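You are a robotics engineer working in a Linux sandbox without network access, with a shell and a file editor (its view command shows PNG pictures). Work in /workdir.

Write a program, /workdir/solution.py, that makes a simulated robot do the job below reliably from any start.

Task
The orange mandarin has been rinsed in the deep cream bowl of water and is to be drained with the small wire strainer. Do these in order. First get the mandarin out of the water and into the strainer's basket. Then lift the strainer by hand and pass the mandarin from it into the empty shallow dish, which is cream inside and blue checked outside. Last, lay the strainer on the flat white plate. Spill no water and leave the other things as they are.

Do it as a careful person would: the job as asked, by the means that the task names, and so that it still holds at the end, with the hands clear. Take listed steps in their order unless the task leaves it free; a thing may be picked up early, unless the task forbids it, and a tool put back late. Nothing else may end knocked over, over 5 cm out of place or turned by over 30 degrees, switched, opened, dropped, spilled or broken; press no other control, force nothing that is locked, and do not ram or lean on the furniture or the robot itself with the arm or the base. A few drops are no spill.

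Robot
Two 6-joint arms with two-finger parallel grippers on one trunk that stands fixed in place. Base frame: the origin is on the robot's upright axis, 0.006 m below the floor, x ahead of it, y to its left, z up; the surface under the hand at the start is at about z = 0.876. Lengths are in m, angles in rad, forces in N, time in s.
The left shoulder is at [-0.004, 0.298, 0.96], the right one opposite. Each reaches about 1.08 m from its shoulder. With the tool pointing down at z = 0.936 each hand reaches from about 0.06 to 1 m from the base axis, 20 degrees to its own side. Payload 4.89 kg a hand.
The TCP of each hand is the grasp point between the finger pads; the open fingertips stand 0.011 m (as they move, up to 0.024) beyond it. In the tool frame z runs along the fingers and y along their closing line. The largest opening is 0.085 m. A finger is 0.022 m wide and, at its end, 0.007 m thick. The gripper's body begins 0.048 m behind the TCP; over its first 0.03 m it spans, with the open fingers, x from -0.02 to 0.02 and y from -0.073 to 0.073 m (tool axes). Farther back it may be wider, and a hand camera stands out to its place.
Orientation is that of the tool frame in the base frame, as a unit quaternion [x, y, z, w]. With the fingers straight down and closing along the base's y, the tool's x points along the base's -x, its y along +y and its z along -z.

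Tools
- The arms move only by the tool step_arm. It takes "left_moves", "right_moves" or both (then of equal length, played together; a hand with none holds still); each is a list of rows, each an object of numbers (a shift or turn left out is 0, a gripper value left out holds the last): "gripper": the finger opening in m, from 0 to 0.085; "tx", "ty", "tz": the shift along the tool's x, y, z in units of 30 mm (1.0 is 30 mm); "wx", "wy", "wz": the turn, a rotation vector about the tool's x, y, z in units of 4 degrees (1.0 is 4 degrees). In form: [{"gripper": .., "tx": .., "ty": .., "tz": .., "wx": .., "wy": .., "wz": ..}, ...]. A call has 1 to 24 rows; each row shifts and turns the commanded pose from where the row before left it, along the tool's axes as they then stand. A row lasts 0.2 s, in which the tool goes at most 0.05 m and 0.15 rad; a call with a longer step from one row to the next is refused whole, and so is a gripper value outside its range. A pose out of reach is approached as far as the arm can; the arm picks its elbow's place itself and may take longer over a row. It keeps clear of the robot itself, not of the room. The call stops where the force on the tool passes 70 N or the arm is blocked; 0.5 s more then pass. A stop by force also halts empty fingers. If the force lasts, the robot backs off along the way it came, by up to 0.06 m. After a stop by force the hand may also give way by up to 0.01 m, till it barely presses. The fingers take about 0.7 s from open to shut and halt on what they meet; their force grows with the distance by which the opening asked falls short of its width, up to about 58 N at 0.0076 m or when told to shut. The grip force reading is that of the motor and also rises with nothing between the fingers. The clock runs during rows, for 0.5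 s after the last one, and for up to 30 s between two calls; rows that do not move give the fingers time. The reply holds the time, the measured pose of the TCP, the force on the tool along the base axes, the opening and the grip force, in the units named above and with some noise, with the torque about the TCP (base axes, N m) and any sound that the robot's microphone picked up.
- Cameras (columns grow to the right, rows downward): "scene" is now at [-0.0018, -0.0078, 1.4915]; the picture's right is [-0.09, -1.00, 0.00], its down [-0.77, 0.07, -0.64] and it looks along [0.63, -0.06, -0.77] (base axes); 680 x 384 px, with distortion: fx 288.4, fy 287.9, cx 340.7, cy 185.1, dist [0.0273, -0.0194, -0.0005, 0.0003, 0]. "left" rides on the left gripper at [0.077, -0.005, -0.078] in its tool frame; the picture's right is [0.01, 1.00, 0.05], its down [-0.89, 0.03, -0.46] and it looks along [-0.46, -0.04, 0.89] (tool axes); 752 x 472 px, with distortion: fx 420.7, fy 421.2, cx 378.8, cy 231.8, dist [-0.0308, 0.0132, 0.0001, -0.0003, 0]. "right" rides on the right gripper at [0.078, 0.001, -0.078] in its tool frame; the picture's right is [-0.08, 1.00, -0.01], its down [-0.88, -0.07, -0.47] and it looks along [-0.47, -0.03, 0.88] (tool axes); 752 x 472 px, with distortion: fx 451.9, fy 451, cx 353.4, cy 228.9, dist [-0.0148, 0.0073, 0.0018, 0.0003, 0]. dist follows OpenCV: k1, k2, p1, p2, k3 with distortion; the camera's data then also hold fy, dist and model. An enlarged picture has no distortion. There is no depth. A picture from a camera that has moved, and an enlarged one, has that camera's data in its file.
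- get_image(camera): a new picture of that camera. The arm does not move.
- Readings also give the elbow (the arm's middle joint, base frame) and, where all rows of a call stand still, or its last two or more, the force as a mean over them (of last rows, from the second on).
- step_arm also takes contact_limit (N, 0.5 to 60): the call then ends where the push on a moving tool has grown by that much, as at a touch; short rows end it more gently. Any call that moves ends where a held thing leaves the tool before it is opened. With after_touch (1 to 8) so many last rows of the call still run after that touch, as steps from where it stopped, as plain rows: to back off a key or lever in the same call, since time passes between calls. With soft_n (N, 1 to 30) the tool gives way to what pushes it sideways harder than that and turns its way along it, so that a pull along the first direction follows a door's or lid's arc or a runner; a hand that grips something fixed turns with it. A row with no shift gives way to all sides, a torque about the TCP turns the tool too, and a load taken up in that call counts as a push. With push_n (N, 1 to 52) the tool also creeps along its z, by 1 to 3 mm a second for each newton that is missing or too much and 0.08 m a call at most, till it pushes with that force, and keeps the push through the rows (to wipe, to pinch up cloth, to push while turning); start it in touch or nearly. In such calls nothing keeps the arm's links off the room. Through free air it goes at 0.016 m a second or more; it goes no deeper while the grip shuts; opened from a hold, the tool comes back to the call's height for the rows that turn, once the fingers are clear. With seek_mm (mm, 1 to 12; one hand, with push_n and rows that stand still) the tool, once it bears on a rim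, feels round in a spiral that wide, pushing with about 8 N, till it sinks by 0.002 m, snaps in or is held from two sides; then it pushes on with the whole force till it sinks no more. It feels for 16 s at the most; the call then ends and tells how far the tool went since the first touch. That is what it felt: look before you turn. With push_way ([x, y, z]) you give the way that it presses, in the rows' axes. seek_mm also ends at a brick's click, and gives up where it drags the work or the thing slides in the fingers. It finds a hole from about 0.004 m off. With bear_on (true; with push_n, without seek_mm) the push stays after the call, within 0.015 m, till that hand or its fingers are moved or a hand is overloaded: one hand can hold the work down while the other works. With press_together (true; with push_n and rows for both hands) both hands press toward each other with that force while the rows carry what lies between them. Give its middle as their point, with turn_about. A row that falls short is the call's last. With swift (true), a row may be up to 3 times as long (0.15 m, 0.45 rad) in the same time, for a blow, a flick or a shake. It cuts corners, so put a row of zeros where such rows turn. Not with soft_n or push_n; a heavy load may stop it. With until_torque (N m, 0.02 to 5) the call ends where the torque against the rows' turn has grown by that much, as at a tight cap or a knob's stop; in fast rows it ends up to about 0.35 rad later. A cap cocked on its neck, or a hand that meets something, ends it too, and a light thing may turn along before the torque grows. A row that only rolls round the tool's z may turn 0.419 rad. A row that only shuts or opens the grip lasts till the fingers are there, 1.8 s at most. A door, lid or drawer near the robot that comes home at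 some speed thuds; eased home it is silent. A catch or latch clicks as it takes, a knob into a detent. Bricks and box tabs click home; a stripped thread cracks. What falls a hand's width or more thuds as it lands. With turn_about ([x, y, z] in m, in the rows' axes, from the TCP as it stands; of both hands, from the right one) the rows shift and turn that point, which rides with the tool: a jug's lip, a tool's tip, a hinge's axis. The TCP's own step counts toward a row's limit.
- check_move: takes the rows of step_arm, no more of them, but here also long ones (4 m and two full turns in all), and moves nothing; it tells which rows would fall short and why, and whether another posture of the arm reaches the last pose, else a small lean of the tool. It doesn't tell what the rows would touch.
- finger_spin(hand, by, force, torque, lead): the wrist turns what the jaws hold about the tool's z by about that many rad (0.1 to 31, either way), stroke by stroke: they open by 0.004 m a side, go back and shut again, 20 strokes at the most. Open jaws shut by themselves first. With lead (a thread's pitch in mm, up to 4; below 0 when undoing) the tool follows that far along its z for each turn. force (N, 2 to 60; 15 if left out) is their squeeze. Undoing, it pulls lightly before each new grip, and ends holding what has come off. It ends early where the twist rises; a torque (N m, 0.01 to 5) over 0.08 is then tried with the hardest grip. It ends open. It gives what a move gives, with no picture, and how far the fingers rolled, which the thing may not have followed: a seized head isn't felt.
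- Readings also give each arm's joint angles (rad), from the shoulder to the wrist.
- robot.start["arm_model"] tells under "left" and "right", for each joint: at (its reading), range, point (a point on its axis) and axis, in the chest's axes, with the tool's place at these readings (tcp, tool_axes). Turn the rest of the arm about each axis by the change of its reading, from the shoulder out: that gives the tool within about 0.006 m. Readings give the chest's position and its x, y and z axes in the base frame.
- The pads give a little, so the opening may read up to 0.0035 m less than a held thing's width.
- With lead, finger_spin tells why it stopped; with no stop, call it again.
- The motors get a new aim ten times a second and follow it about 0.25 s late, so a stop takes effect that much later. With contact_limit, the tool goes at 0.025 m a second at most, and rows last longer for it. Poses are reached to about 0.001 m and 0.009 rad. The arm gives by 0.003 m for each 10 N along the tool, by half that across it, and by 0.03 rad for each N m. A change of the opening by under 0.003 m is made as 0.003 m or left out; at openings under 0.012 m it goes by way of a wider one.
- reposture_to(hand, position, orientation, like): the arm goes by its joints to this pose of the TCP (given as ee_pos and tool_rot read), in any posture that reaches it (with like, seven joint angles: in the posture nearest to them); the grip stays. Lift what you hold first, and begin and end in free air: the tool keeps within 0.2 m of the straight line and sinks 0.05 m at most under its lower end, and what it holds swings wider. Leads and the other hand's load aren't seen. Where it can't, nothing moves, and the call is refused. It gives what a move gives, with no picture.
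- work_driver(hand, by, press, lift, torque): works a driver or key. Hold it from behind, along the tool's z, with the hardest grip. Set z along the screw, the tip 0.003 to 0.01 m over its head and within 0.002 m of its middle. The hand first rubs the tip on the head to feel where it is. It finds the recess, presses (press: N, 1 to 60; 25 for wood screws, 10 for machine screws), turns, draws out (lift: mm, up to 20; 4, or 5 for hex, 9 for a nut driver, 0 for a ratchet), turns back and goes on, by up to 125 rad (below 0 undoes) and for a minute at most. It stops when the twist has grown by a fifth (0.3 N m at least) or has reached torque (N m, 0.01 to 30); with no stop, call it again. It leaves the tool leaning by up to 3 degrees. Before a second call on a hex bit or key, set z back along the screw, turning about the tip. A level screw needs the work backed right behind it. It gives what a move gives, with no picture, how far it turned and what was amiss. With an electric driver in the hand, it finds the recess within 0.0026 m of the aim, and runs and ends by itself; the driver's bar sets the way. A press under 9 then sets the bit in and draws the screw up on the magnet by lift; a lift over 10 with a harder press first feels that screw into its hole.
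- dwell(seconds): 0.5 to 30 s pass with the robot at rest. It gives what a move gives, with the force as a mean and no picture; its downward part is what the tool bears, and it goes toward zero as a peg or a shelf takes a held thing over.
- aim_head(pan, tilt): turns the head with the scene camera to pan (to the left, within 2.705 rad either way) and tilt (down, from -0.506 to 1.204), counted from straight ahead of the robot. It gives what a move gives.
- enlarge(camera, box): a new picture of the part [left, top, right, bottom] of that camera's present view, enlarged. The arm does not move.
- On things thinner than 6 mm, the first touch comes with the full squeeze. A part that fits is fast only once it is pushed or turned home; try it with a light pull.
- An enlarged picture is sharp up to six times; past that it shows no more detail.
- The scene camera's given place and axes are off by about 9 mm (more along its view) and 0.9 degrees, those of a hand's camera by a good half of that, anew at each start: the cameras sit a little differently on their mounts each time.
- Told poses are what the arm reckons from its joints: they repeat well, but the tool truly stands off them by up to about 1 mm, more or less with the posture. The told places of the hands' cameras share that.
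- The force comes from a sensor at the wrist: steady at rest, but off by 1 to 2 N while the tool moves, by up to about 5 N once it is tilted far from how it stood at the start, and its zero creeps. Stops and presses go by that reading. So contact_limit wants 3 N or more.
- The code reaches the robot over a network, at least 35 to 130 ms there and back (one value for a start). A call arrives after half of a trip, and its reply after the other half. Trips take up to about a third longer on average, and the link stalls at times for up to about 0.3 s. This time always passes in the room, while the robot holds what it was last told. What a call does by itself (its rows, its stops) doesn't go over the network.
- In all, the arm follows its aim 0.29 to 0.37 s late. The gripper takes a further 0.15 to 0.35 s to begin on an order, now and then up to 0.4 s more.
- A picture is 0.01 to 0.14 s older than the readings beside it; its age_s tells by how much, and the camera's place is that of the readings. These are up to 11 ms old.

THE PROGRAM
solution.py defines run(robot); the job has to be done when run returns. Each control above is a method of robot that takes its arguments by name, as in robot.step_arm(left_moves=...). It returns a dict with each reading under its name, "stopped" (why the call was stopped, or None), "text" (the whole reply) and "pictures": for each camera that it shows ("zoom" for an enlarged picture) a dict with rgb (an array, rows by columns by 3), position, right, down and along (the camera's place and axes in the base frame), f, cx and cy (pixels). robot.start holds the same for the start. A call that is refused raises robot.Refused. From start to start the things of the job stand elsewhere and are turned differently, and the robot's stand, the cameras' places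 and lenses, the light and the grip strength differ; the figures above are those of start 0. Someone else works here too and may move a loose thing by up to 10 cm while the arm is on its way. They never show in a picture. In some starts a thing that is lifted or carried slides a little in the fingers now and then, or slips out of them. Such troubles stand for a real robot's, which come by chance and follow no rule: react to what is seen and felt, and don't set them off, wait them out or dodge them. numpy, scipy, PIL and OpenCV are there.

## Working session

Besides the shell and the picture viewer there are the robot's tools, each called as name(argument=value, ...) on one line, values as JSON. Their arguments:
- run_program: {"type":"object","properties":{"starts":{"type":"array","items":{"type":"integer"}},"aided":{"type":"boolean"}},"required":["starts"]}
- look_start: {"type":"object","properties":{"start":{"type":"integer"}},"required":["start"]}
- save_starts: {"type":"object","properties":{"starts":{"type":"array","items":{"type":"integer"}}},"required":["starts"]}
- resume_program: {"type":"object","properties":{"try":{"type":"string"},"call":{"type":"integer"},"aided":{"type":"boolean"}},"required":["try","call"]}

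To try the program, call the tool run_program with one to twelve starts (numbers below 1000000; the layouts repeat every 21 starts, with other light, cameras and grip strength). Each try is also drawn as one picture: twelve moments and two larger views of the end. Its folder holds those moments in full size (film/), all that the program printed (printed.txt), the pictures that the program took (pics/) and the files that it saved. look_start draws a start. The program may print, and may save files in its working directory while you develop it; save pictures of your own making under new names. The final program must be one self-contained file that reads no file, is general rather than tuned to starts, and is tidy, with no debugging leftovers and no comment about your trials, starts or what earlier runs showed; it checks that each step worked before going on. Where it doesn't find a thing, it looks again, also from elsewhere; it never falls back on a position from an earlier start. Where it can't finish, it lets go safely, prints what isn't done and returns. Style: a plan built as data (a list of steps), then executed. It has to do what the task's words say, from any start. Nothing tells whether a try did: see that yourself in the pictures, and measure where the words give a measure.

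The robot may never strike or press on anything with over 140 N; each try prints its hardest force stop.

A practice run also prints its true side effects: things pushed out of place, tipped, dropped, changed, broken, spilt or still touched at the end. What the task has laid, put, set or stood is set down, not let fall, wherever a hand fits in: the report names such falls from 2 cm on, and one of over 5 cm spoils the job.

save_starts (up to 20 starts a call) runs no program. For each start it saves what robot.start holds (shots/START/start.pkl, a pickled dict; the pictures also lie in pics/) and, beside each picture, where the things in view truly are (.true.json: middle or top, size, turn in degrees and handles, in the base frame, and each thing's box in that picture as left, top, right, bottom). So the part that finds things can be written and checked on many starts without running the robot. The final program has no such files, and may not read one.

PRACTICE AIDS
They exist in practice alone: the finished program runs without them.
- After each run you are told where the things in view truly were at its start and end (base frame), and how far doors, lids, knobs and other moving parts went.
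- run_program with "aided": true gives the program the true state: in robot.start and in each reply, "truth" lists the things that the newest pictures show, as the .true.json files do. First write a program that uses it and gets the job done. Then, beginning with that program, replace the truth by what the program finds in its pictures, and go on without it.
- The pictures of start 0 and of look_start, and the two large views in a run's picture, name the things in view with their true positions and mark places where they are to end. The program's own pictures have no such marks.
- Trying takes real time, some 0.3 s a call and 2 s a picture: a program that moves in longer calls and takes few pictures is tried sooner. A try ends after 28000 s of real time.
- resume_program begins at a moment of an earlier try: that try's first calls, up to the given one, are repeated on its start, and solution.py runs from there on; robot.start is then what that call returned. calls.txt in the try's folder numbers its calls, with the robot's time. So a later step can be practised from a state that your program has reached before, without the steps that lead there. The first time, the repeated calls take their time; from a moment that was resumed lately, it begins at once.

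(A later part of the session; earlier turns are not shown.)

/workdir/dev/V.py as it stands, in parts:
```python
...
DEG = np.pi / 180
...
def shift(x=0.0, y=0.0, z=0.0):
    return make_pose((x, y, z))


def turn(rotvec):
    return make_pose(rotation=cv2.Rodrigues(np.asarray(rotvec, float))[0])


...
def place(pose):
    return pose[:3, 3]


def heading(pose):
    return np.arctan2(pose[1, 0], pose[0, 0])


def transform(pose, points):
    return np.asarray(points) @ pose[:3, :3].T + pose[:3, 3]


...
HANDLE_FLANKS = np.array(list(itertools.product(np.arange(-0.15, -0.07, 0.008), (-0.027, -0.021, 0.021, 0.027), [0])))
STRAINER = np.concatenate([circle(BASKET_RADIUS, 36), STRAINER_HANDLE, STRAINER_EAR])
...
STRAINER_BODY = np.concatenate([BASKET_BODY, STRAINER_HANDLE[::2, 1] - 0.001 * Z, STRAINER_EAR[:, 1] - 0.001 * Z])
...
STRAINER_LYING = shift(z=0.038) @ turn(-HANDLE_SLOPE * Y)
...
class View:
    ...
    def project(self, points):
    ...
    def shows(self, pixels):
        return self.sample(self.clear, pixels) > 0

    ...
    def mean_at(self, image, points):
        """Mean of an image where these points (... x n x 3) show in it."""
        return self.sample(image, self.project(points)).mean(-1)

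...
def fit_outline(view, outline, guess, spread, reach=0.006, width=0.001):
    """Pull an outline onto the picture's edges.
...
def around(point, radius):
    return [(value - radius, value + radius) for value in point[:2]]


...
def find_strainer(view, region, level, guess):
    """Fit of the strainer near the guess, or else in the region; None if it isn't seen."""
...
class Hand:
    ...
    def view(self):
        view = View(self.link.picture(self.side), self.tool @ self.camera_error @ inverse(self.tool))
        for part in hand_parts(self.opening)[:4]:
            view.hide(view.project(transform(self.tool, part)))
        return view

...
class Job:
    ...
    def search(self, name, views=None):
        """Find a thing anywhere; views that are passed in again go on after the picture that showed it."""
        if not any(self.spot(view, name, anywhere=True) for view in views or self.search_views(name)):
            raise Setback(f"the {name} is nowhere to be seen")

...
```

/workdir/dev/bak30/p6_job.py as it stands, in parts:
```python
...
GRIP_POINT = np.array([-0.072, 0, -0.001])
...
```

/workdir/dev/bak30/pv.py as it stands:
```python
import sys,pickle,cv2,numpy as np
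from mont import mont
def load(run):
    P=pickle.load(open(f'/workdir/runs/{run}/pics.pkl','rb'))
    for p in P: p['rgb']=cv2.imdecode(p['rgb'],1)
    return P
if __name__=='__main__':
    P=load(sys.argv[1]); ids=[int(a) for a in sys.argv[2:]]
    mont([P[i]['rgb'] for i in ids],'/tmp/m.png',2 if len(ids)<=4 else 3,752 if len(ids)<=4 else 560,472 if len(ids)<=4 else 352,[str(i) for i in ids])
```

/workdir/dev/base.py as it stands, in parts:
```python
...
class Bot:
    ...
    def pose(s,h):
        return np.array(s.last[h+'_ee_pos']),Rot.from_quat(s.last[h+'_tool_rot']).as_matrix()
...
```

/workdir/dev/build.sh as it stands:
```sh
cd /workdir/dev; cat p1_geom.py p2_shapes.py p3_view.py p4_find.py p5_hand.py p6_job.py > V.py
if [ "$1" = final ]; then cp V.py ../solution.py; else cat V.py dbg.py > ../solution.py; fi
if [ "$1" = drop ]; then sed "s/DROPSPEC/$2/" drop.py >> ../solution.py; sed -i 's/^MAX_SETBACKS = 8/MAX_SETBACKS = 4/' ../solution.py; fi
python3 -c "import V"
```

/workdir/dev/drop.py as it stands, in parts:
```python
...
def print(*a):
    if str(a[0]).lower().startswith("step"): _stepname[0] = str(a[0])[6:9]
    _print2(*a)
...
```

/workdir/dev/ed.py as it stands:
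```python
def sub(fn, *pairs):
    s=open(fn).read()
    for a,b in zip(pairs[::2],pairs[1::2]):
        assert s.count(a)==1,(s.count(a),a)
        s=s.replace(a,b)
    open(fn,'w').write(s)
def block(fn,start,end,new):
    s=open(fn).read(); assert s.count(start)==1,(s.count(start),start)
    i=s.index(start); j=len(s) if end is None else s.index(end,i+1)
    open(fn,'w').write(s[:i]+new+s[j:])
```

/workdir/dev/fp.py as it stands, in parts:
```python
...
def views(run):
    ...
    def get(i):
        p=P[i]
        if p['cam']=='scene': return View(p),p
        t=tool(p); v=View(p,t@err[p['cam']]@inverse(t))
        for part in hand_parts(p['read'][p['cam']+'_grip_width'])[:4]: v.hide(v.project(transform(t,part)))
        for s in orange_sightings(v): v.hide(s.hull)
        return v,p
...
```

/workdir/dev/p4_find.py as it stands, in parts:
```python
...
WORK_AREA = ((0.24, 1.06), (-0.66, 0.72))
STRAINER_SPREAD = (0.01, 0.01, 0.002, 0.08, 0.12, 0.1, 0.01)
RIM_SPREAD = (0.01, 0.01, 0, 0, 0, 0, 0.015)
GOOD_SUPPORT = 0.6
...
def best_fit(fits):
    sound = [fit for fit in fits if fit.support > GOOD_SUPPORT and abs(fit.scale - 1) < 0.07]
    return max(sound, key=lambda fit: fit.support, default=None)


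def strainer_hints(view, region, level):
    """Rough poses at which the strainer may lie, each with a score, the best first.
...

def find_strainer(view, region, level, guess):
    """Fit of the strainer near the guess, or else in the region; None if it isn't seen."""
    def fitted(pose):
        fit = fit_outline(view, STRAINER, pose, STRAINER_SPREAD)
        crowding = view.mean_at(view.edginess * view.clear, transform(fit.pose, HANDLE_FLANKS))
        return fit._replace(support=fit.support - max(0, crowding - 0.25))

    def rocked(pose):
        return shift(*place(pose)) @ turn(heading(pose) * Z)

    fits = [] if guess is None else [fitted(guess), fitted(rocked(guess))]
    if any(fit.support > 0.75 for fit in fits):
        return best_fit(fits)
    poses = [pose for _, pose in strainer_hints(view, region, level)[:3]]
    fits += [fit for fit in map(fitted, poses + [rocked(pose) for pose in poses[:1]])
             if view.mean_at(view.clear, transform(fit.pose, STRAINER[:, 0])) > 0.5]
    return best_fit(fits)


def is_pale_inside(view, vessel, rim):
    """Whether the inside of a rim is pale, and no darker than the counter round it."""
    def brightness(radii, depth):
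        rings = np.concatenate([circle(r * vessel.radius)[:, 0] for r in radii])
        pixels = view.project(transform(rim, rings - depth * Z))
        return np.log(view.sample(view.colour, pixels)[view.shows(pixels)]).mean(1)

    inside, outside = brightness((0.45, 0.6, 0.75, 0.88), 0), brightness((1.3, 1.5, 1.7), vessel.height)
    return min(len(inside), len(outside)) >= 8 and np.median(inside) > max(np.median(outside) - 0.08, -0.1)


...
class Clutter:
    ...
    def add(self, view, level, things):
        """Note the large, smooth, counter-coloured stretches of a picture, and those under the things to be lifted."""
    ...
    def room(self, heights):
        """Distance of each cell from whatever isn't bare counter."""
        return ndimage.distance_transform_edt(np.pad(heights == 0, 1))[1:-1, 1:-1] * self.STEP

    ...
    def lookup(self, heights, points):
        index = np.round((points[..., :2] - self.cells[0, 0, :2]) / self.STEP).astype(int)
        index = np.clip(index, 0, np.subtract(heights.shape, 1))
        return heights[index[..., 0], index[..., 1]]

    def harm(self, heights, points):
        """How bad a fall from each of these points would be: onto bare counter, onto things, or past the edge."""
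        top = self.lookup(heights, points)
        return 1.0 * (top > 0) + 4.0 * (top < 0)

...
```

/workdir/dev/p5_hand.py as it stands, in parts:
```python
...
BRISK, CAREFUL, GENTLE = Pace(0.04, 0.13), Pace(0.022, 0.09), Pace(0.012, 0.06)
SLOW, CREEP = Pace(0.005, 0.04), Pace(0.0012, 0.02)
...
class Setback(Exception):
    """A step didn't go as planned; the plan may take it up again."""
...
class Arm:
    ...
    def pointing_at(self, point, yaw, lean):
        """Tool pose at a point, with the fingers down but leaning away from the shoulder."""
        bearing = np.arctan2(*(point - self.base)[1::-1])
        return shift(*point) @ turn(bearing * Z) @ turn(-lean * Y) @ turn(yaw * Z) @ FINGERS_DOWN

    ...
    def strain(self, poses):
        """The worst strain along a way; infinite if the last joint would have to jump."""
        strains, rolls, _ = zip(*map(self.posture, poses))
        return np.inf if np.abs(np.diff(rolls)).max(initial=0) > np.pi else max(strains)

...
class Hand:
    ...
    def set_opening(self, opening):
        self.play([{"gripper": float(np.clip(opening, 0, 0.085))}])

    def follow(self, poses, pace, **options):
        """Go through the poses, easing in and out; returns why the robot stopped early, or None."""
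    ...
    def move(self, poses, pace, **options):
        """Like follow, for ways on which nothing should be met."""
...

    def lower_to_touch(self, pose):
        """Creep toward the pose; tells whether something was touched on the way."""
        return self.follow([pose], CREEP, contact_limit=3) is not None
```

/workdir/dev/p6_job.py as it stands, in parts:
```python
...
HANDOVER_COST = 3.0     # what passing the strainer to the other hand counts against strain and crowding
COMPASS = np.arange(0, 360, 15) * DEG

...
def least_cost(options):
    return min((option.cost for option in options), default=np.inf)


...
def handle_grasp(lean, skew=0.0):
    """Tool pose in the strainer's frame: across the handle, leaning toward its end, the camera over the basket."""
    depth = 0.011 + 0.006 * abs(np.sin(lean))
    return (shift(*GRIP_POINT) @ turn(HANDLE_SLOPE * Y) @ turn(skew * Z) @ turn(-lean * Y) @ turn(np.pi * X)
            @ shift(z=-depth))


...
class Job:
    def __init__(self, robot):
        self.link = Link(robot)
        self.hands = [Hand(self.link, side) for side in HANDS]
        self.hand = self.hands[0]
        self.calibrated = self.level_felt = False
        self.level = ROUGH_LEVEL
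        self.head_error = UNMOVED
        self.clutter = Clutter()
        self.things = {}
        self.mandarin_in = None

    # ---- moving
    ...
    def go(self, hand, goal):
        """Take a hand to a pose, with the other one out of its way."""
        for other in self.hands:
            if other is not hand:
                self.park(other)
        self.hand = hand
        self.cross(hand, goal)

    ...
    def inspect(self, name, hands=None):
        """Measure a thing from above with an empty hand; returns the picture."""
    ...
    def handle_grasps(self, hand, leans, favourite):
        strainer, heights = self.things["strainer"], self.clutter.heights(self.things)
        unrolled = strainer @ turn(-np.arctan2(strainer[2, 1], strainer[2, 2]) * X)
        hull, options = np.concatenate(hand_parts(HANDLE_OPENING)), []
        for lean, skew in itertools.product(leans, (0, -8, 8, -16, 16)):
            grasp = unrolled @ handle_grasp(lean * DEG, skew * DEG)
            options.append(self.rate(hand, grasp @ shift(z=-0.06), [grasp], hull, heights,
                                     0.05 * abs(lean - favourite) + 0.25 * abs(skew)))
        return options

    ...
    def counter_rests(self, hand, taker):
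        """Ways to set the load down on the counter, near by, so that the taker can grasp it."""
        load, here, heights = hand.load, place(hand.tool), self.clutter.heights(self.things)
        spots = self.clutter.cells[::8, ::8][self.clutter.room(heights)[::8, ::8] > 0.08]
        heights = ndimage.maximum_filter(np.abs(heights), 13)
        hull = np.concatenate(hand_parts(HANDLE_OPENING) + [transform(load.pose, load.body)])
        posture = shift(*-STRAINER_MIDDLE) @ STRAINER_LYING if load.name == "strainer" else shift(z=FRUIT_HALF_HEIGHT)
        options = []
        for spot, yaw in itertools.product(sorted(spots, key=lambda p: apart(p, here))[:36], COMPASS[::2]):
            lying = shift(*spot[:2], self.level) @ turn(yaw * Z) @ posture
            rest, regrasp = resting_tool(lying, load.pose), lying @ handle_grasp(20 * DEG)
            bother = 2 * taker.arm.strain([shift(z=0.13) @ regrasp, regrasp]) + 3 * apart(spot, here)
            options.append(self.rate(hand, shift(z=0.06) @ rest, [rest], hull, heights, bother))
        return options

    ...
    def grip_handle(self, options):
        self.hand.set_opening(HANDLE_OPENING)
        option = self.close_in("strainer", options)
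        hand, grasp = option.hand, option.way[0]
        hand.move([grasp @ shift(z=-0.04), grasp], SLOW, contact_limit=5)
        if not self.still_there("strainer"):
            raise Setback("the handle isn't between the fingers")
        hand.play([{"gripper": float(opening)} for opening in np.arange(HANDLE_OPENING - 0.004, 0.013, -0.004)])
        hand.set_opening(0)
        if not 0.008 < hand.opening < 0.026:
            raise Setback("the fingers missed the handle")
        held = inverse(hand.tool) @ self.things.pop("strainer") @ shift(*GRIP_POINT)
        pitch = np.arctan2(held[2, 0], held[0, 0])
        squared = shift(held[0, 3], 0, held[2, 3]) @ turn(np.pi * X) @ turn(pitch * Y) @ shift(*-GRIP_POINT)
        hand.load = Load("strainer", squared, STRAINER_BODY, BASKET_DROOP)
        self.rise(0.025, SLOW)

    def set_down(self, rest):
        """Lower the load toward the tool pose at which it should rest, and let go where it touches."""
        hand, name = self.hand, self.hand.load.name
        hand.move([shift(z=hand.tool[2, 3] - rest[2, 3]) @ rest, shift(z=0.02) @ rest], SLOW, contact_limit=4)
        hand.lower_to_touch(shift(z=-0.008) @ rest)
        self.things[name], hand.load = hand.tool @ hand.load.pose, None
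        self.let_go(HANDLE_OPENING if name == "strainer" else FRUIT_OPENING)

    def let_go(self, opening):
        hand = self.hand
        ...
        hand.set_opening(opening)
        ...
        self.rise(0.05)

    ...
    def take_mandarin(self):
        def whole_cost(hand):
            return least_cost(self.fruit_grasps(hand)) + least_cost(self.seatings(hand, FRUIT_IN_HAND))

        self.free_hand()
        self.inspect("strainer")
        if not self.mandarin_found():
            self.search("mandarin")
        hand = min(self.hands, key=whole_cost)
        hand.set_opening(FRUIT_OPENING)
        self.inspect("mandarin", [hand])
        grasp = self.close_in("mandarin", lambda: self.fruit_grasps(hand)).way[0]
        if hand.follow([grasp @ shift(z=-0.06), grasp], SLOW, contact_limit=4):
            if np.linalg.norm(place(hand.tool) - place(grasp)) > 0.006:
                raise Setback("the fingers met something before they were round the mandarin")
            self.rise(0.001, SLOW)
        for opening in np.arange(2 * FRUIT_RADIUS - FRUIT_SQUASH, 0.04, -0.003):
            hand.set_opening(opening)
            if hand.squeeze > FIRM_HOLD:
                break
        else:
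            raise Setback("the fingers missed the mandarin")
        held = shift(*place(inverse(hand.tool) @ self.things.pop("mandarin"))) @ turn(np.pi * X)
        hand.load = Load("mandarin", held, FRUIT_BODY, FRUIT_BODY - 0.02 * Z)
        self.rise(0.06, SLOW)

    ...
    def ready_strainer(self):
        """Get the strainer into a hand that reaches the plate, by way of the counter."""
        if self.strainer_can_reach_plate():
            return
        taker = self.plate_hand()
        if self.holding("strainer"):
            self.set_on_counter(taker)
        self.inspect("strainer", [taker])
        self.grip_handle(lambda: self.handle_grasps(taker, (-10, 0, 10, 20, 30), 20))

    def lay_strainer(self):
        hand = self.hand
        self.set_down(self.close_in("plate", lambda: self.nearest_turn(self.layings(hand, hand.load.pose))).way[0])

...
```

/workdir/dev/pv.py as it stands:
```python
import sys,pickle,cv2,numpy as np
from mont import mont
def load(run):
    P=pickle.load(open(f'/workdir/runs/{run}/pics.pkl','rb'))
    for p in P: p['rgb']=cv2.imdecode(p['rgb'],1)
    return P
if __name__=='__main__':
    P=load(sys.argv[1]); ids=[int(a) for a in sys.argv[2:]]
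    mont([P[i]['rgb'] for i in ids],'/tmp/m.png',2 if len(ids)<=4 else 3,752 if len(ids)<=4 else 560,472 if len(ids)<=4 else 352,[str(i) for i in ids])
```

View /tmp/m.png

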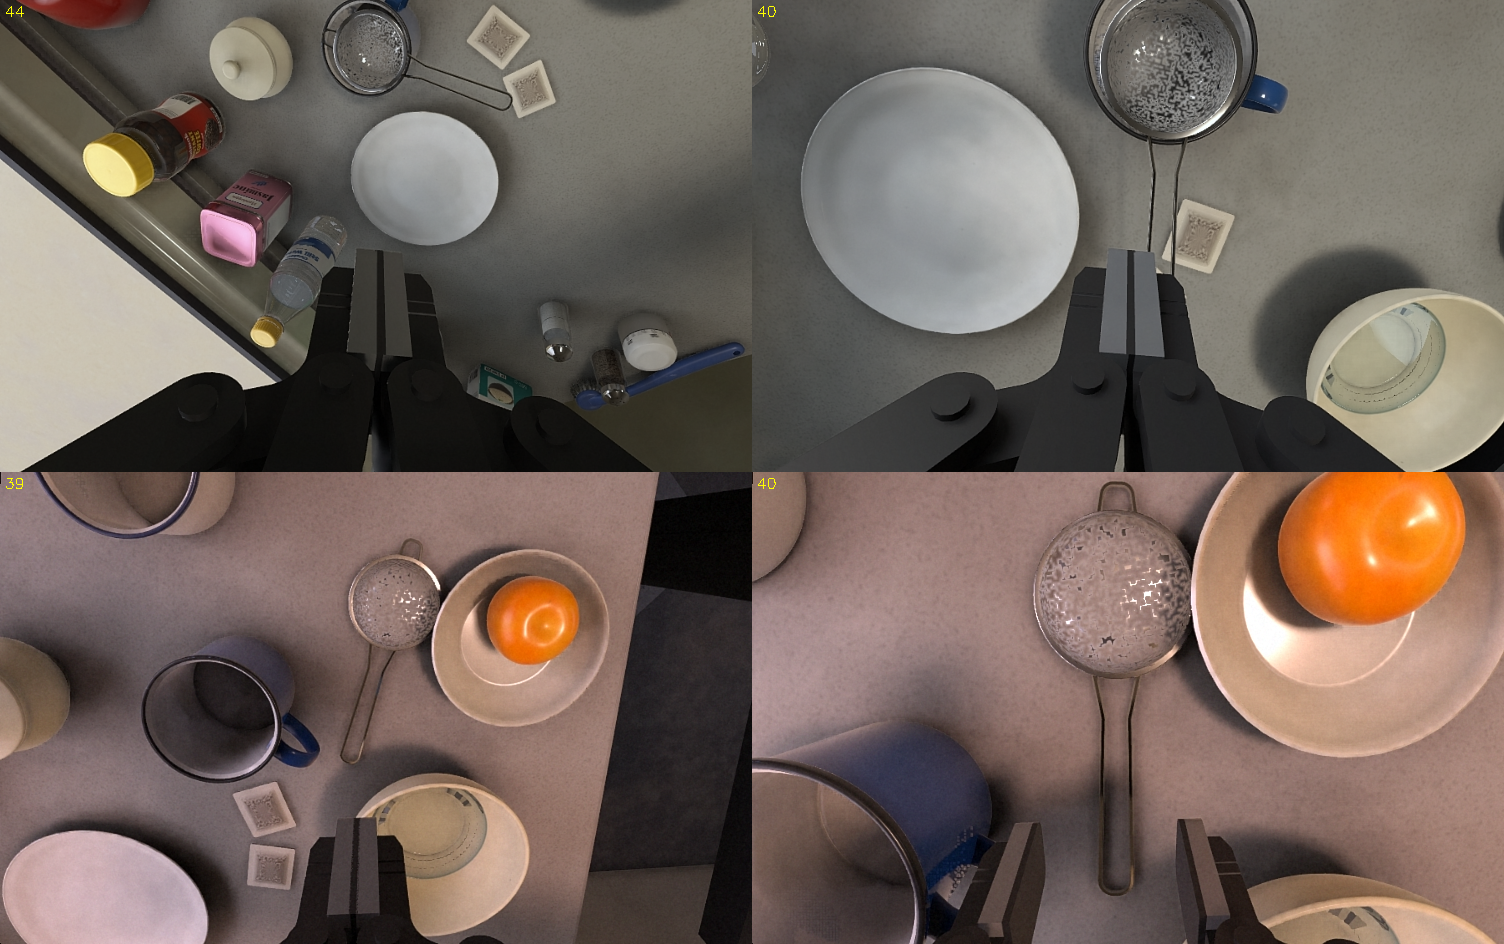

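```bash
cd /workdir/runs; for d in 03[3-7]*; do echo -n "${d:0:3}_${d:9}:"; awk '/^step: take the str/{f=1} /^step: (lay|lift)/{f=0} f&&/choose the strainer/{printf " %s",$5}' $d/log.txt; echo -n "; "; done; echo; cd ../dev; cat > fs.py <<'E'
import sys,re,glob,pickle,time,importlib
from fp import *
from multiprocessing import Pool
def one(d):
    run=d.split('/')[-1]; get=views(run); L=open(d+'/log.txt').read().split('\n'); out=[]; guess=None; last=None; n=0
    for l in L:
        m=re.search(r' pic (\d+) (\w+)',l)
        if m: i,cam=int(m.group(1)),m.group(2)
        if l.startswith('  grip strainer'): guess=None
        if l.startswith('  spot strainer') and cam!='scene' and i!=last and n<22:
            last=i; v,p=get(i); T=p['T']; n+=1
            if 'strainer' not in T: continue
            level=T['plate']['centre'][2]-0.0105; c=np.array(T['strainer']['centre'])
            f=V.find_strainer(v,around(c+.03,0.14),level,guess)
            vis=v.shows(v.project(c[None]))[0]
            if f:
                guess=f.pose; e=transform(f.pose,[-0.0475,0,-0.0035])-c
                out.append((run,i,round(np.linalg.norm(c-place(v.camera)),2),round(1e3*np.hypot(*e[:2]),1),round(1e3*e[2],1),round(f.support,2)))
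            elif vis or 'True' in l: out.append((run,i,round(np.linalg.norm(c-place(v.camera)),2),None,None,None))
    return out
if __name__=='__main__':
    ds=sorted(d for g in sys.argv[2:] for d in glob.glob('/workdir/runs/'+g))
    R=sum(Pool(2).map(one,ds,1),[]); pickle.dump(R,open('/tmp/fs_%s.pkl'%sys.argv[1],'wb'))
    ok=[r for r in R if r[3] is not None]; a=np.array([r[2:] for r in ok])
    print(len(R),'missed',[(r[0][1:3]+r[0][9:],r[1]) for r in R if r[3] is None])
    for lo,hi in((0,.26),(.26,1)):
        b=a[(a[:,0]>lo)&(a[:,0]<=hi)]; print(len(b),'xy',np.percentile(b[:,1],[50,90,99]).round(1),'z',np.percentile(abs(b[:,2]),[50,90,99]).round(1))
    print([(r[0][1:3]+'_'+r[0][9:],r[1],float(r[2]),float(r[3]),float(r[4])) for r in ok if r[3]>7 or abs(r[4])>9])
E
time python3 fs.py old '03[4-7]*'
```

```text
033_1025: 0.11; 033_1026:; 033_1027: 0.07 0.16; 033_1028: 0.09; 033_1029: 0.08 0.07 0.07; 033_1030: 0.07; 033_1031:; 033_1032: 0.17 0.22; 033_1033: 0.07; 033_1034: 0.08; 033_1035:; 033_1036: 0.12 0.16; 034_1026: 0.07; 034_1036: 0.21 0.31; 034_1037: 0.08; 034_1038: 0.08; 034_1039: 0.13; 034_1040:; 035_1041: 0.08; 035_1042:; 035_1043: 0.10; 035_1044:; 035_1045: 0.08 0.07; 035_1046: 0.11; 035_1047: 0.07 0.13; 035_1048:; 035_1049: 0.16; 035_1050: 0.08 0.09; 035_1051: 0.08; 035_1052:; 036_0:; 036_1:; 036_2:; 036_3:; 036_4:; 036_5:; 036_6:; 036_7:; 037_10: 0.03 6.36 1.91 6.96 8.81 6.26 3.00; 037_11: 1.15 1.82 2.50; 037_12: 0.08 3.58; 037_13: 8.23; 037_14: 0.10 0.13; 037_15: 0.19; 037_8: 0.08 3.05 3.04 2.47; 037_9: 0.07 0.27; 
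415 missed [('341036', 45), ('351047', 37), ('351048', 36), ('351048', 52), ('351048', 56), ('351048', 58), ('351048', 61), ('351050', 36), ('3710', 44), ('3710', 66), ('3710', 67), ('3710', 74), ('3710', 75), ('3710', 90), ('3710', 91), ('3711', 37), ('3711', 42), ('3712', 40), ('3714', 40)]
221 xy [1.4 3.3 5.3] z [ 1.8  6.  18.4]
175 xy [ 1.8  4.4 37.9] z [ 1.6  8.8 46.3]
[('34_1039', 41, 0.36, 11.6, -12.6), ('34_1040', 36, 0.34, 13.2, -14.6), ('35_1042', 22, 0.18, 4.0, 11.0), ('35_1043', 40, 0.35, 14.5, -12.6), ('35_1045', 23, 0.17, 2.7, 17.6), ('35_1046', 22, 0.2, 3.2, 17.5), ('35_1046', 23, 0.18, 4.6, 16.9), ('35_1048', 60, 0.49, 10.6, -12.6), ('35_1050', 43, 0.35, 15.5, -15.4), ('35_1052', 36, 0.34, 6.6, -10.4), ('36_1', 22, 0.2, 0.8, 9.7), ('36_1', 23, 0.18, 1.4, 14.0), ('36_1', 44, 0.34, 3.7, -10.4), ('36_2', 42, 0.35, 8.3, -9.0), ('36_5', 22, 0.2, 3.0, 19.0), ('36_6', 23, 0.18, 6.9, -10.8), ('37_10', 64, 0.36, 37.1, -50.8), ('37_10', 65, 0.23, 53.2, -50.1), ('37_10', 88, 0.52, 51.6, -45.3), ('37_10', 89, 0.36, 40.3, -49.3), ('37_11', 38, 0.52, 1.9, 19.0), ('37_11', 39, 0.34, 3.3, 21.8), ('37_11', 40, 0.19, 2.3, 18.6), ('37_11', 41, 0.14, 2.8, 15.9), ('37_11', 43, 0.34, 3.0, 20.4), ('37_11', 44, 0.19, 0.8, 16.6), ('37_14', 46, 0.35, 10.1, -12.0)]
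real	1m30.925s
user	2m54.519s
sys	0m5.175s
```

```bash
cd /workdir/dev; python3 - <<'E'
from ed import *
block('p4_find.py','def find_strainer(','def is_pale_inside','''def find_strainer(view, region, level, guess):
    """Fit of the strainer near the guess, or else in the region, on the counter or on top of something; or None."""
    def fitted(pose, spread):
        fit = fit_outline(view, STRAINER, pose, spread)
        crowding = view.mean_at(view.edginess * view.clear, transform(fit.pose, HANDLE_FLANKS))
        return fit._replace(support=fit.support - max(0, crowding - 0.25))

    def settled(pose):
        """It is taken to rest as supposed unless another height and tilt fit clearly better."""
        supposed = fitted(pose, RESTING_SPREAD)
        other = fitted(shift(*place(pose)) @ turn(heading(pose) * Z), FALLEN_SPREAD)
        return other if other.support > supposed.support + 0.1 - 2 * abs(supposed.scale - 1) else supposed

    fits = [] if guess is None else [settled(guess)]
    for rise in (0, 0.05):
        if not best_fit([fit for fit in fits if fit.support > 0.75]):
            fits += [fit for fit in (settled(pose) for _, pose in strainer_hints(view, region, level + rise)[:3])
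                     if view.mean_at(view.clear, transform(fit.pose, STRAINER[:, 0])) > 0.5]
    return best_fit(fits)


''')
sub('p4_find.py','''STRAINER_SPREAD = (0.01, 0.01, 0.002, 0.08, 0.12, 0.1, 0.01)
''','''RESTING_SPREAD = (0.01, 0.01, 0.002, 0.08, 0.12, 0.1, 0.01)
FALLEN_SPREAD = (0.02, 0.02, 0.02, 0.15, 0.2, 0.1, 0)
''')
E
bash build.sh; time python3 fs.py new '03[4-7]*'
```

```text
415 missed [('341036', 45), ('351047', 37), ('351048', 36), ('351048', 52), ('351048', 56), ('351048', 58), ('351048', 61), ('351050', 36), ('3711', 37), ('3712', 40), ('3714', 40)]
228 xy [1.3 3.2 5. ] z [ 1.7  4.4 10.7]
176 xy [ 1.8  4.4 14.8] z [ 1.8  9.  35.3]
[('34_1026', 42, 0.35, 8.8, 16.1), ('34_1037', 24, 0.32, 4.5, 11.3), ('34_1039', 41, 0.36, 11.6, -12.6), ('34_1040', 36, 0.34, 13.2, -14.6), ('35_1043', 40, 0.35, 14.5, -12.6), ('35_1048', 30, 0.42, 9.4, 36.5), ('35_1048', 60, 0.49, 10.6, -12.6), ('35_1050', 43, 0.35, 15.5, -15.4), ('35_1052', 36, 0.34, 6.6, -10.4), ('36_1', 22, 0.2, 4.4, 34.1), ('36_1', 23, 0.18, 8.8, 30.0), ('36_1', 44, 0.34, 3.7, -10.4), ('36_2', 42, 0.35, 8.3, -9.0), ('36_3', 29, 0.44, 0.9, 17.5), ('36_4', 30, 0.42, 6.0, 37.7), ('36_4', 31, 0.3, 4.8, 19.7), ('36_4', 35, 0.18, 2.0, 10.6), ('36_4', 51, 0.35, 20.6, 34.9), ('36_6', 23, 0.18, 6.9, -10.8), ('37_11', 38, 0.52, 1.9, 19.0), ('37_11', 39, 0.34, 3.3, 21.8), ('37_13', 66, 0.34, 2.1, 9.1), ('37_14', 46, 0.35, 10.1, -12.0)]
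real	1m51.312s
user	3m30.742s
sys	0m7.165s
```

```bash
cd /workdir/runs; python3 - <<'E'
import glob,re,collections
for f in sorted(glob.glob('03*/log.txt')+glob.glob('02[6-9]*/log.txt')):
    L=open(f).read().split('\n'); step=''; tilt=None; fell=False; out=[]
    for i,l in enumerate(L):
        if l.startswith('step'): step=l[6:9]
        if 'held thing left' in l: fell=True
        if 'truth strainer' in l: tilt=int(l.split()[-1])
        m=re.search(r'spot strainer True .*err \[(.*?)\] ypr \[(.*?)\] (.*)',l)
        if m and not fell and step in('set','lif'):
            e=list(map(float,m.group(1).split())); y=list(map(float,m.group(2).split()))
            if abs(e[2])>8 or tilt>9: out.append('%s ez%.0f p%.0f r%.0f T%d'%(step,e[2],y[1],y[2],tilt))
    if out: print(f[:-8],' | '.join(out))
E
```

```text
029_start1004 set ez21 p12 r-6 T0
029_start16 set ez11 p-1 r2 T0
030_start1017 set ez10 p-4 r0 T0
030_start1018 set ez17 p4 r3 T0
031_start1005 set ez13 p-2 r4 T0
031_start1020 set ez14 p0 r2 T0
033_start1030 set ez9 p-4 r2 T0
033_start1031 set ez9 p-0 r-3 T3 | set ez9 p-1 r-4 T3
033_start1034 set ez16 p4 r1 T0
034_start1037 set ez14 p0 r-2 T3 | set ez16 p6 r-6 T3 | lif ez9 p-2 r-0 T3
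034_start1038 set ez13 p2 r1 T0
035_start1042 set ez11 p-0 r-3 T0
036_start0 set ez15 p6 r-6 T0
036_start1 set ez10 p-8 r-2 T0 | set ez15 p-3 r5 T0
036_start4 set ez23 p12 r-5 T0
036_start5 set ez20 p8 r2 T0 | set ez8 p-7 r-7 T0
037_start9 set ez9 p2 r7 T0
```

```bash
cd /workdir/dev; grep -n "def find_strainer" -A22 p4_find.py; grep -n "find_strainer\|def lost" -A3 p6_job.py; tail -3 ../solution.py | cut -c1-80; grep -n "ez\|spot strainer" ../runs/036_start4/log.txt | sed -n 3,7p | cut -c1-220;  grep -n "spot strainer" ../runs/036_start5/log.txt | sed -n 3,7p | cut -c1-220
```

```text
73:def find_strainer(view, region, level, guess):
74-    """Fit of the strainer near the guess, or else in the region, on the counter or on top of something; or None."""
75-    def fitted(pose, spread):
76-        fit = fit_outline(view, STRAINER, pose, spread)
77-        crowding = view.mean_at(view.edginess * view.clear, transform(fit.pose, HANDLE_FLANKS))
78-        return fit._replace(support=fit.support - max(0, crowding - 0.25))
79-
80-    def settled(pose):
81-        """It is taken to rest as supposed unless another height and tilt fit clearly better."""
82-        supposed = fitted(pose, RESTING_SPREAD)
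83-        other = fitted(shift(*place(pose)) @ turn(heading(pose) * Z), FALLEN_SPREAD)
84-        return other if other.support > supposed.support + 0.1 - 2 * abs(supposed.scale - 1) else supposed
85-
86-    fits = [] if guess is None else [settled(guess)]
87-    for rise in (0, 0.05):
88-        if not best_fit([fit for fit in fits if fit.support > 0.75]):
89-            fits += [fit for fit in (settled(pose) for _, pose in strainer_hints(view, region, level + rise)[:3])
90-                     if view.mean_at(view.clear, transform(fit.pose, STRAINER[:, 0])) > 0.5]
91-    return best_fit(fits)
92-
93-
94-def is_pale_inside(view, vessel, rim):
95-    """Whether the inside of a rim is pale, and no darker than the counter round it."""
164:            fit = find_strainer(view, region, self.level, guess)
165-        else:
166-            others = [self.things.get(other) for other in VESSELS if other != name]
167-            fit = find_vessel(view, name, region, self.level, guess, others)
--
279:    def lost(self, name):
280-        self.things[name] = self.hand.tool @ self.hand.load.pose
281-        self.hand.load = None
282-        return Setback(f"the {name} is no longer in the hand")
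        for p in _pics: p["rgb"] = cv2.imencode(".png", np.ascontiguousarray(p["
        _pk.dump(_maps, open("maps.pkl", "wb"))
        _pk.dump(_pics, open("pics.pkl", "wb")); _b.print(" | ".join(_short)[-70
77:  spot strainer True [451.5 -198.3 890.1] err [-3.5 1.7 -2.9] ypr [156.0 -19.8 -1.1] [(0.81, 1.0), (0.72, 1.0)]
82:  spot strainer True [456.5 -201.9 915.8] err [1.5 -1.9 22.8] ypr [152.0 11.6 -5.3] [(0.72, 1.0), (0.74, 1.0), (0.14, 1.0), (0.0, 1.0), (0.31, 1.0), (0.18, 1.0)]
94:  spot strainer True [455.8 -198.8 896.5] err [0.8 2.2 2.5] ypr [157.0 -12.1 3.5] [(0.73, 1.0), (0.76, 1.0)]
95:  spot strainer True [455.7 -198.9 896.8] err [0.7 2.1 2.8] ypr [157.0 -12.4 5.2] [(0.76, 1.0), (0.75, 1.0)]
102:  spot strainer True [453.2 -200.2 897.1] err [-1.8 0.8 3.1] ypr [156.4 -13.4 6.7] [(0.91, 1.0), (0.89, 1.0)]
78:  spot strainer True [457.1 -228.0 918.2] err [2.1 3.0 20.2] ypr [155.0 7.7 1.8] [(0.82, 1.0), (0.86, 1.0)]
83:  spot strainer True [454.2 -225.6 906.3] err [-0.8 5.4 8.3] ypr [156.9 -7.4 -6.7] [(0.6, 1.01), (0.66, 1.0), (0.27, 1.0), (0.25, 1.01)]
96:  spot strainer True [452.2 -226.7 902.5] err [-2.8 2.3 3.5] ypr [153.2 -15.0 -12.3] [(0.9, 1.01), (0.88, 1.01)]
97:  spot strainer True [451.8 -226.3 904.4] err [-3.2 2.7 5.4] ypr [153.1 -15.5 -14.2] [(0.9, 1.01), (0.86, 1.01)]
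104:  spot strainer True [455.4 -228.2 904.6] err [0.4 0.8 5.6] ypr [152.1 -15.5 -11.0] [(0.86, 1.0), (0.86, 0.99)]
```

```bash
cd /workdir/dev; python3 - <<'E'
from ed import *
block('p4_find.py','def find_strainer(','def is_pale_inside','''def find_strainer(view, region, level, guess, fallen):
    """Fit of the strainer near the guess, or else in the region; None if it isn't seen."""
    def fitted(pose, spread):
        fit = fit_outline(view, STRAINER, pose, spread)
        crowding = view.mean_at(view.edginess * view.clear, transform(fit.pose, HANDLE_FLANKS))
        return fit._replace(support=fit.support - max(0, crowding - 0.25))

    def settled(pose):
        """It lies on the counter unless it has fallen and another height and tilt fit clearly better."""
        lying = fitted(shift(*place(pose)[:2], level) @ turn(heading(pose) * Z) @ STRAINER_LYING, LYING_SPREAD)
        other = fitted(pose, FALLEN_SPREAD) if fallen else lying
        return other if other.support > lying.support + 0.08 else lying

    fits = [] if guess is None else [settled(guess)]
    for rise in (0, 0.05) if fallen else (0,):
        if not best_fit([fit for fit in fits if fit.support > 0.75]):
            fits += [fit for fit in (settled(pose) for _, pose in strainer_hints(view, region, level + rise)[:3])
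                     if view.mean_at(view.clear, transform(fit.pose, STRAINER[:, 0])) > 0.5]
    return best_fit(fits)


''')
sub('p4_find.py','RESTING_SPREAD =','LYING_SPREAD =')
sub('p6_job.py','find_strainer(view, region, self.level, guess)','find_strainer(view, region, self.level, guess, name in self.fallen)',
'''        self.things[name] = self.hand.tool @ self.hand.load.pose
        self.hand.load = None
''','''        pose = self.hand.tool @ self.hand.load.pose
        self.things[name], self.hand.load = shift(z=self.level + 0.06 - pose[2, 3]) @ pose, None
        self.fallen.add(name)
''',
'''        self.things = {}
''','''        self.things = {}
        self.fallen = set()
''',
'''        self.things[name], hand.load = hand.tool @ hand.load.pose, None
        self.let_go(''','''        self.things[name], hand.load = hand.tool @ hand.load.pose, None
        self.fallen.discard(name)
        self.let_go(''',
# grasps: keep the fingertips from going under the counter
'''            grasp = unrolled @ handle_grasp(lean * DEG, skew * DEG)
''','''            grasp = unrolled @ handle_grasp(lean * DEG, skew * DEG)
            grasp[2, 3] += max(0, self.level - transform(grasp, hull)[:, 2].min())
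''',
'''        hand.move([grasp @ shift(z=-0.04), grasp], SLOW, contact_limit=5)
''','''        hand.reach_into(grasp, 0.04, "handle")
''',
'''        if hand.follow([grasp @ shift(z=-0.06), grasp], SLOW, contact_limit=4):
            if np.linalg.norm(place(hand.tool) - place(grasp)) > 0.006:
                raise Setback("the fingers met something before they were round the mandarin")
            self.rise(0.001, SLOW)
''','''        hand.reach_into(grasp, 0.06, "mandarin")
''',
'''        self.inspect("strainer", [taker])
        self.grip_handle(lambda: self.handle_grasps(taker, (-10, 0, 10, 20, 30), 20))
''','''        self.inspect("strainer", [taker])
        if CRAMPED < least_cost(grasps()) and abs(self.things["strainer"][2, 3] - self.level - STRAINER_LYING[2, 3]) < 0.01:
            self.draw_clear()
            self.inspect("strainer", [taker])
        self.grip_handle(grasps)
''',
'''by way of the counter."""
''','''by way of the counter."""
        def grasps():
            return self.handle_grasps(taker, (-15, 0, 15, 25, 35), 15)

''',
'lying @ handle_grasp(20 * DEG)','lying @ handle_grasp(15 * DEG)',
'''    def set_down(self, rest):''','''    def draw_clear(self):
        """Draw the empty strainer away from what it lies against, with the fingertips in its basket."""
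        def room_after(pull):
            heights = self.clutter.heights(self.things)
            beside_grip = self.clutter.lookup(self.clutter.room(heights), transform(strainer, GRIP_POINT) + pull)
            track = transform(strainer, STRAINER_BODY) + np.linspace(0.25 * pull, pull, 4)[:, None]
            return beside_grip - 0.3 * self.clutter.harm(heights, track).mean()

        hand, strainer = self.hand, self.things["strainer"]
        pull = max((transform(turn(yaw * Z), 0.045 * X) for yaw in COMPASS), key=room_after)
        dip = min((hand.arm.pointing_at(place(strainer), yaw, 0) for yaw in COMPASS), key=lambda p: hand.arm.strain([p]))
        hand.set_opening(0)
        self.go(hand, shift(z=0.06) @ dip)
        hand.move([dip, shift(*1.3 * pull) @ dip, shift(*pull) @ dip], SLOW, contact_limit=4)
        self.rise(0.06, GENTLE)

    def set_down(self, rest):''',
'''COMPASS =''','''CRAMPED = 1.8           # and the crowding from which the fingers don't fit beside the handle
COMPASS =''')
sub('p5_hand.py','''    def lower_to_touch(self''','''    def reach_into(self, grasp, run_up, what):
        """Go along the fingers to a grasp; a touch at the very end is the surface that the thing lies on."""
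        if self.follow([grasp @ shift(z=-run_up), grasp], SLOW, contact_limit=4):
            if np.linalg.norm(place(self.tool) - place(grasp)) > 0.006:
                raise Setback(f"the fingers met something before they were round the {what}")
            self.move([shift(z=0.001) @ self.tool], SLOW)

    def lower_to_touch(self''')
sub('fs.py',"level,guess)","level,guess,fell)","last=None; n=0","last=None; n=0; fell=False","        if l.startswith('  grip strainer'): guess=None\n","        if l.startswith('  grip strainer'): guess=None; fell=False\n        if 'no longer in' in l: fell=True\n")
E
bash build.sh; time python3 fs.py new '03[4-7]*'
```

```text
415 missed [('341036', 45), ('351047', 37), ('351048', 36), ('351048', 52), ('351048', 56), ('351048', 61), ('351050', 36), ('3711', 37), ('3712', 40), ('3714', 40)]
228 xy [1.5 3.2 4.9] z [2.  4.3 9.7]
177 xy [ 1.7  4.  16.4] z [ 1.3  8.9 26.3]
[('34_1039', 41, 0.36, 11.6, -12.6), ('34_1040', 36, 0.34, 13.2, -14.6), ('35_1043', 40, 0.35, 14.5, -12.6), ('35_1048', 58, 0.44, 40.5, 62.9), ('35_1048', 60, 0.49, 10.6, -12.6), ('35_1050', 43, 0.35, 15.5, -15.4), ('35_1052', 36, 0.34, 6.6, -10.4), ('36_1', 23, 0.18, 7.5, -4.4), ('36_1', 44, 0.34, 3.7, -10.4), ('36_2', 42, 0.35, 8.3, -9.0), ('36_3', 29, 0.44, 12.1, 36.0), ('36_4', 37, 0.3, 3.8, -9.6), ('36_6', 35, 0.18, 5.2, -9.8), ('37_10', 75, 0.21, 4.7, 10.3), ('37_10', 88, 0.52, 19.1, 12.4), ('37_11', 38, 0.52, 1.9, 19.0), ('37_11', 39, 0.34, 3.7, 19.8), ('37_11', 43, 0.34, 3.5, 23.2), ('37_11', 44, 0.19, 0.1, 15.6), ('37_11', 45, 0.13, 4.6, 9.4), ('37_11', 47, 0.33, 4.2, 15.4), ('37_14', 46, 0.35, 10.1, -12.0)]
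real	1m33.681s
user	2m56.820s
sys	0m7.022s
```

```bash
cd /workdir/dev; python3 - <<'E'
from ed import *
sub('p4_find.py','''        lying = fitted(shift(*place(pose)[:2], level) @ turn(heading(pose) * Z) @ STRAINER_LYING, LYING_SPREAD)
        other = fitted(pose, FALLEN_SPREAD) if fallen else lying
        return other if other.support > lying.support + 0.08 else lying
''','''        flat = shift(*place(pose)[:2], level) @ turn(heading(pose) * Z)
        lying = fitted(flat @ STRAINER_LYING, LYING_SPREAD)
        other = best_fit([fitted(start, FALLEN_SPREAD) for start in (pose, flat, lying.pose) if fallen])
        return other if other and other.support > lying.support + 0.08 else lying
''')
E
bash build.sh drop "lay=(0.25,0.95)"; python3 fs.py new '037_start1[01]' '036_start[346]'
```

```text
83 missed [('3711', 37)]
47 xy [1.5 3.9 5. ] z [ 2.3  6.6 10.1]
35 xy [ 1.8  3.9 16.7] z [ 3.1 15.  30.3]
[('36_3', 29, 0.44, 12.1, 36.0), ('36_4', 30, 0.42, 1.5, -14.5), ('36_4', 37, 0.3, 3.9, -9.6), ('36_6', 35, 0.18, 5.2, -9.8), ('37_10', 75, 0.21, 4.7, 10.3), ('37_10', 88, 0.52, 19.1, 12.4), ('37_11', 39, 0.34, 3.6, 19.2), ('37_11', 43, 0.34, 3.9, 15.5), ('37_11', 47, 0.33, 4.2, 15.4)]
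```

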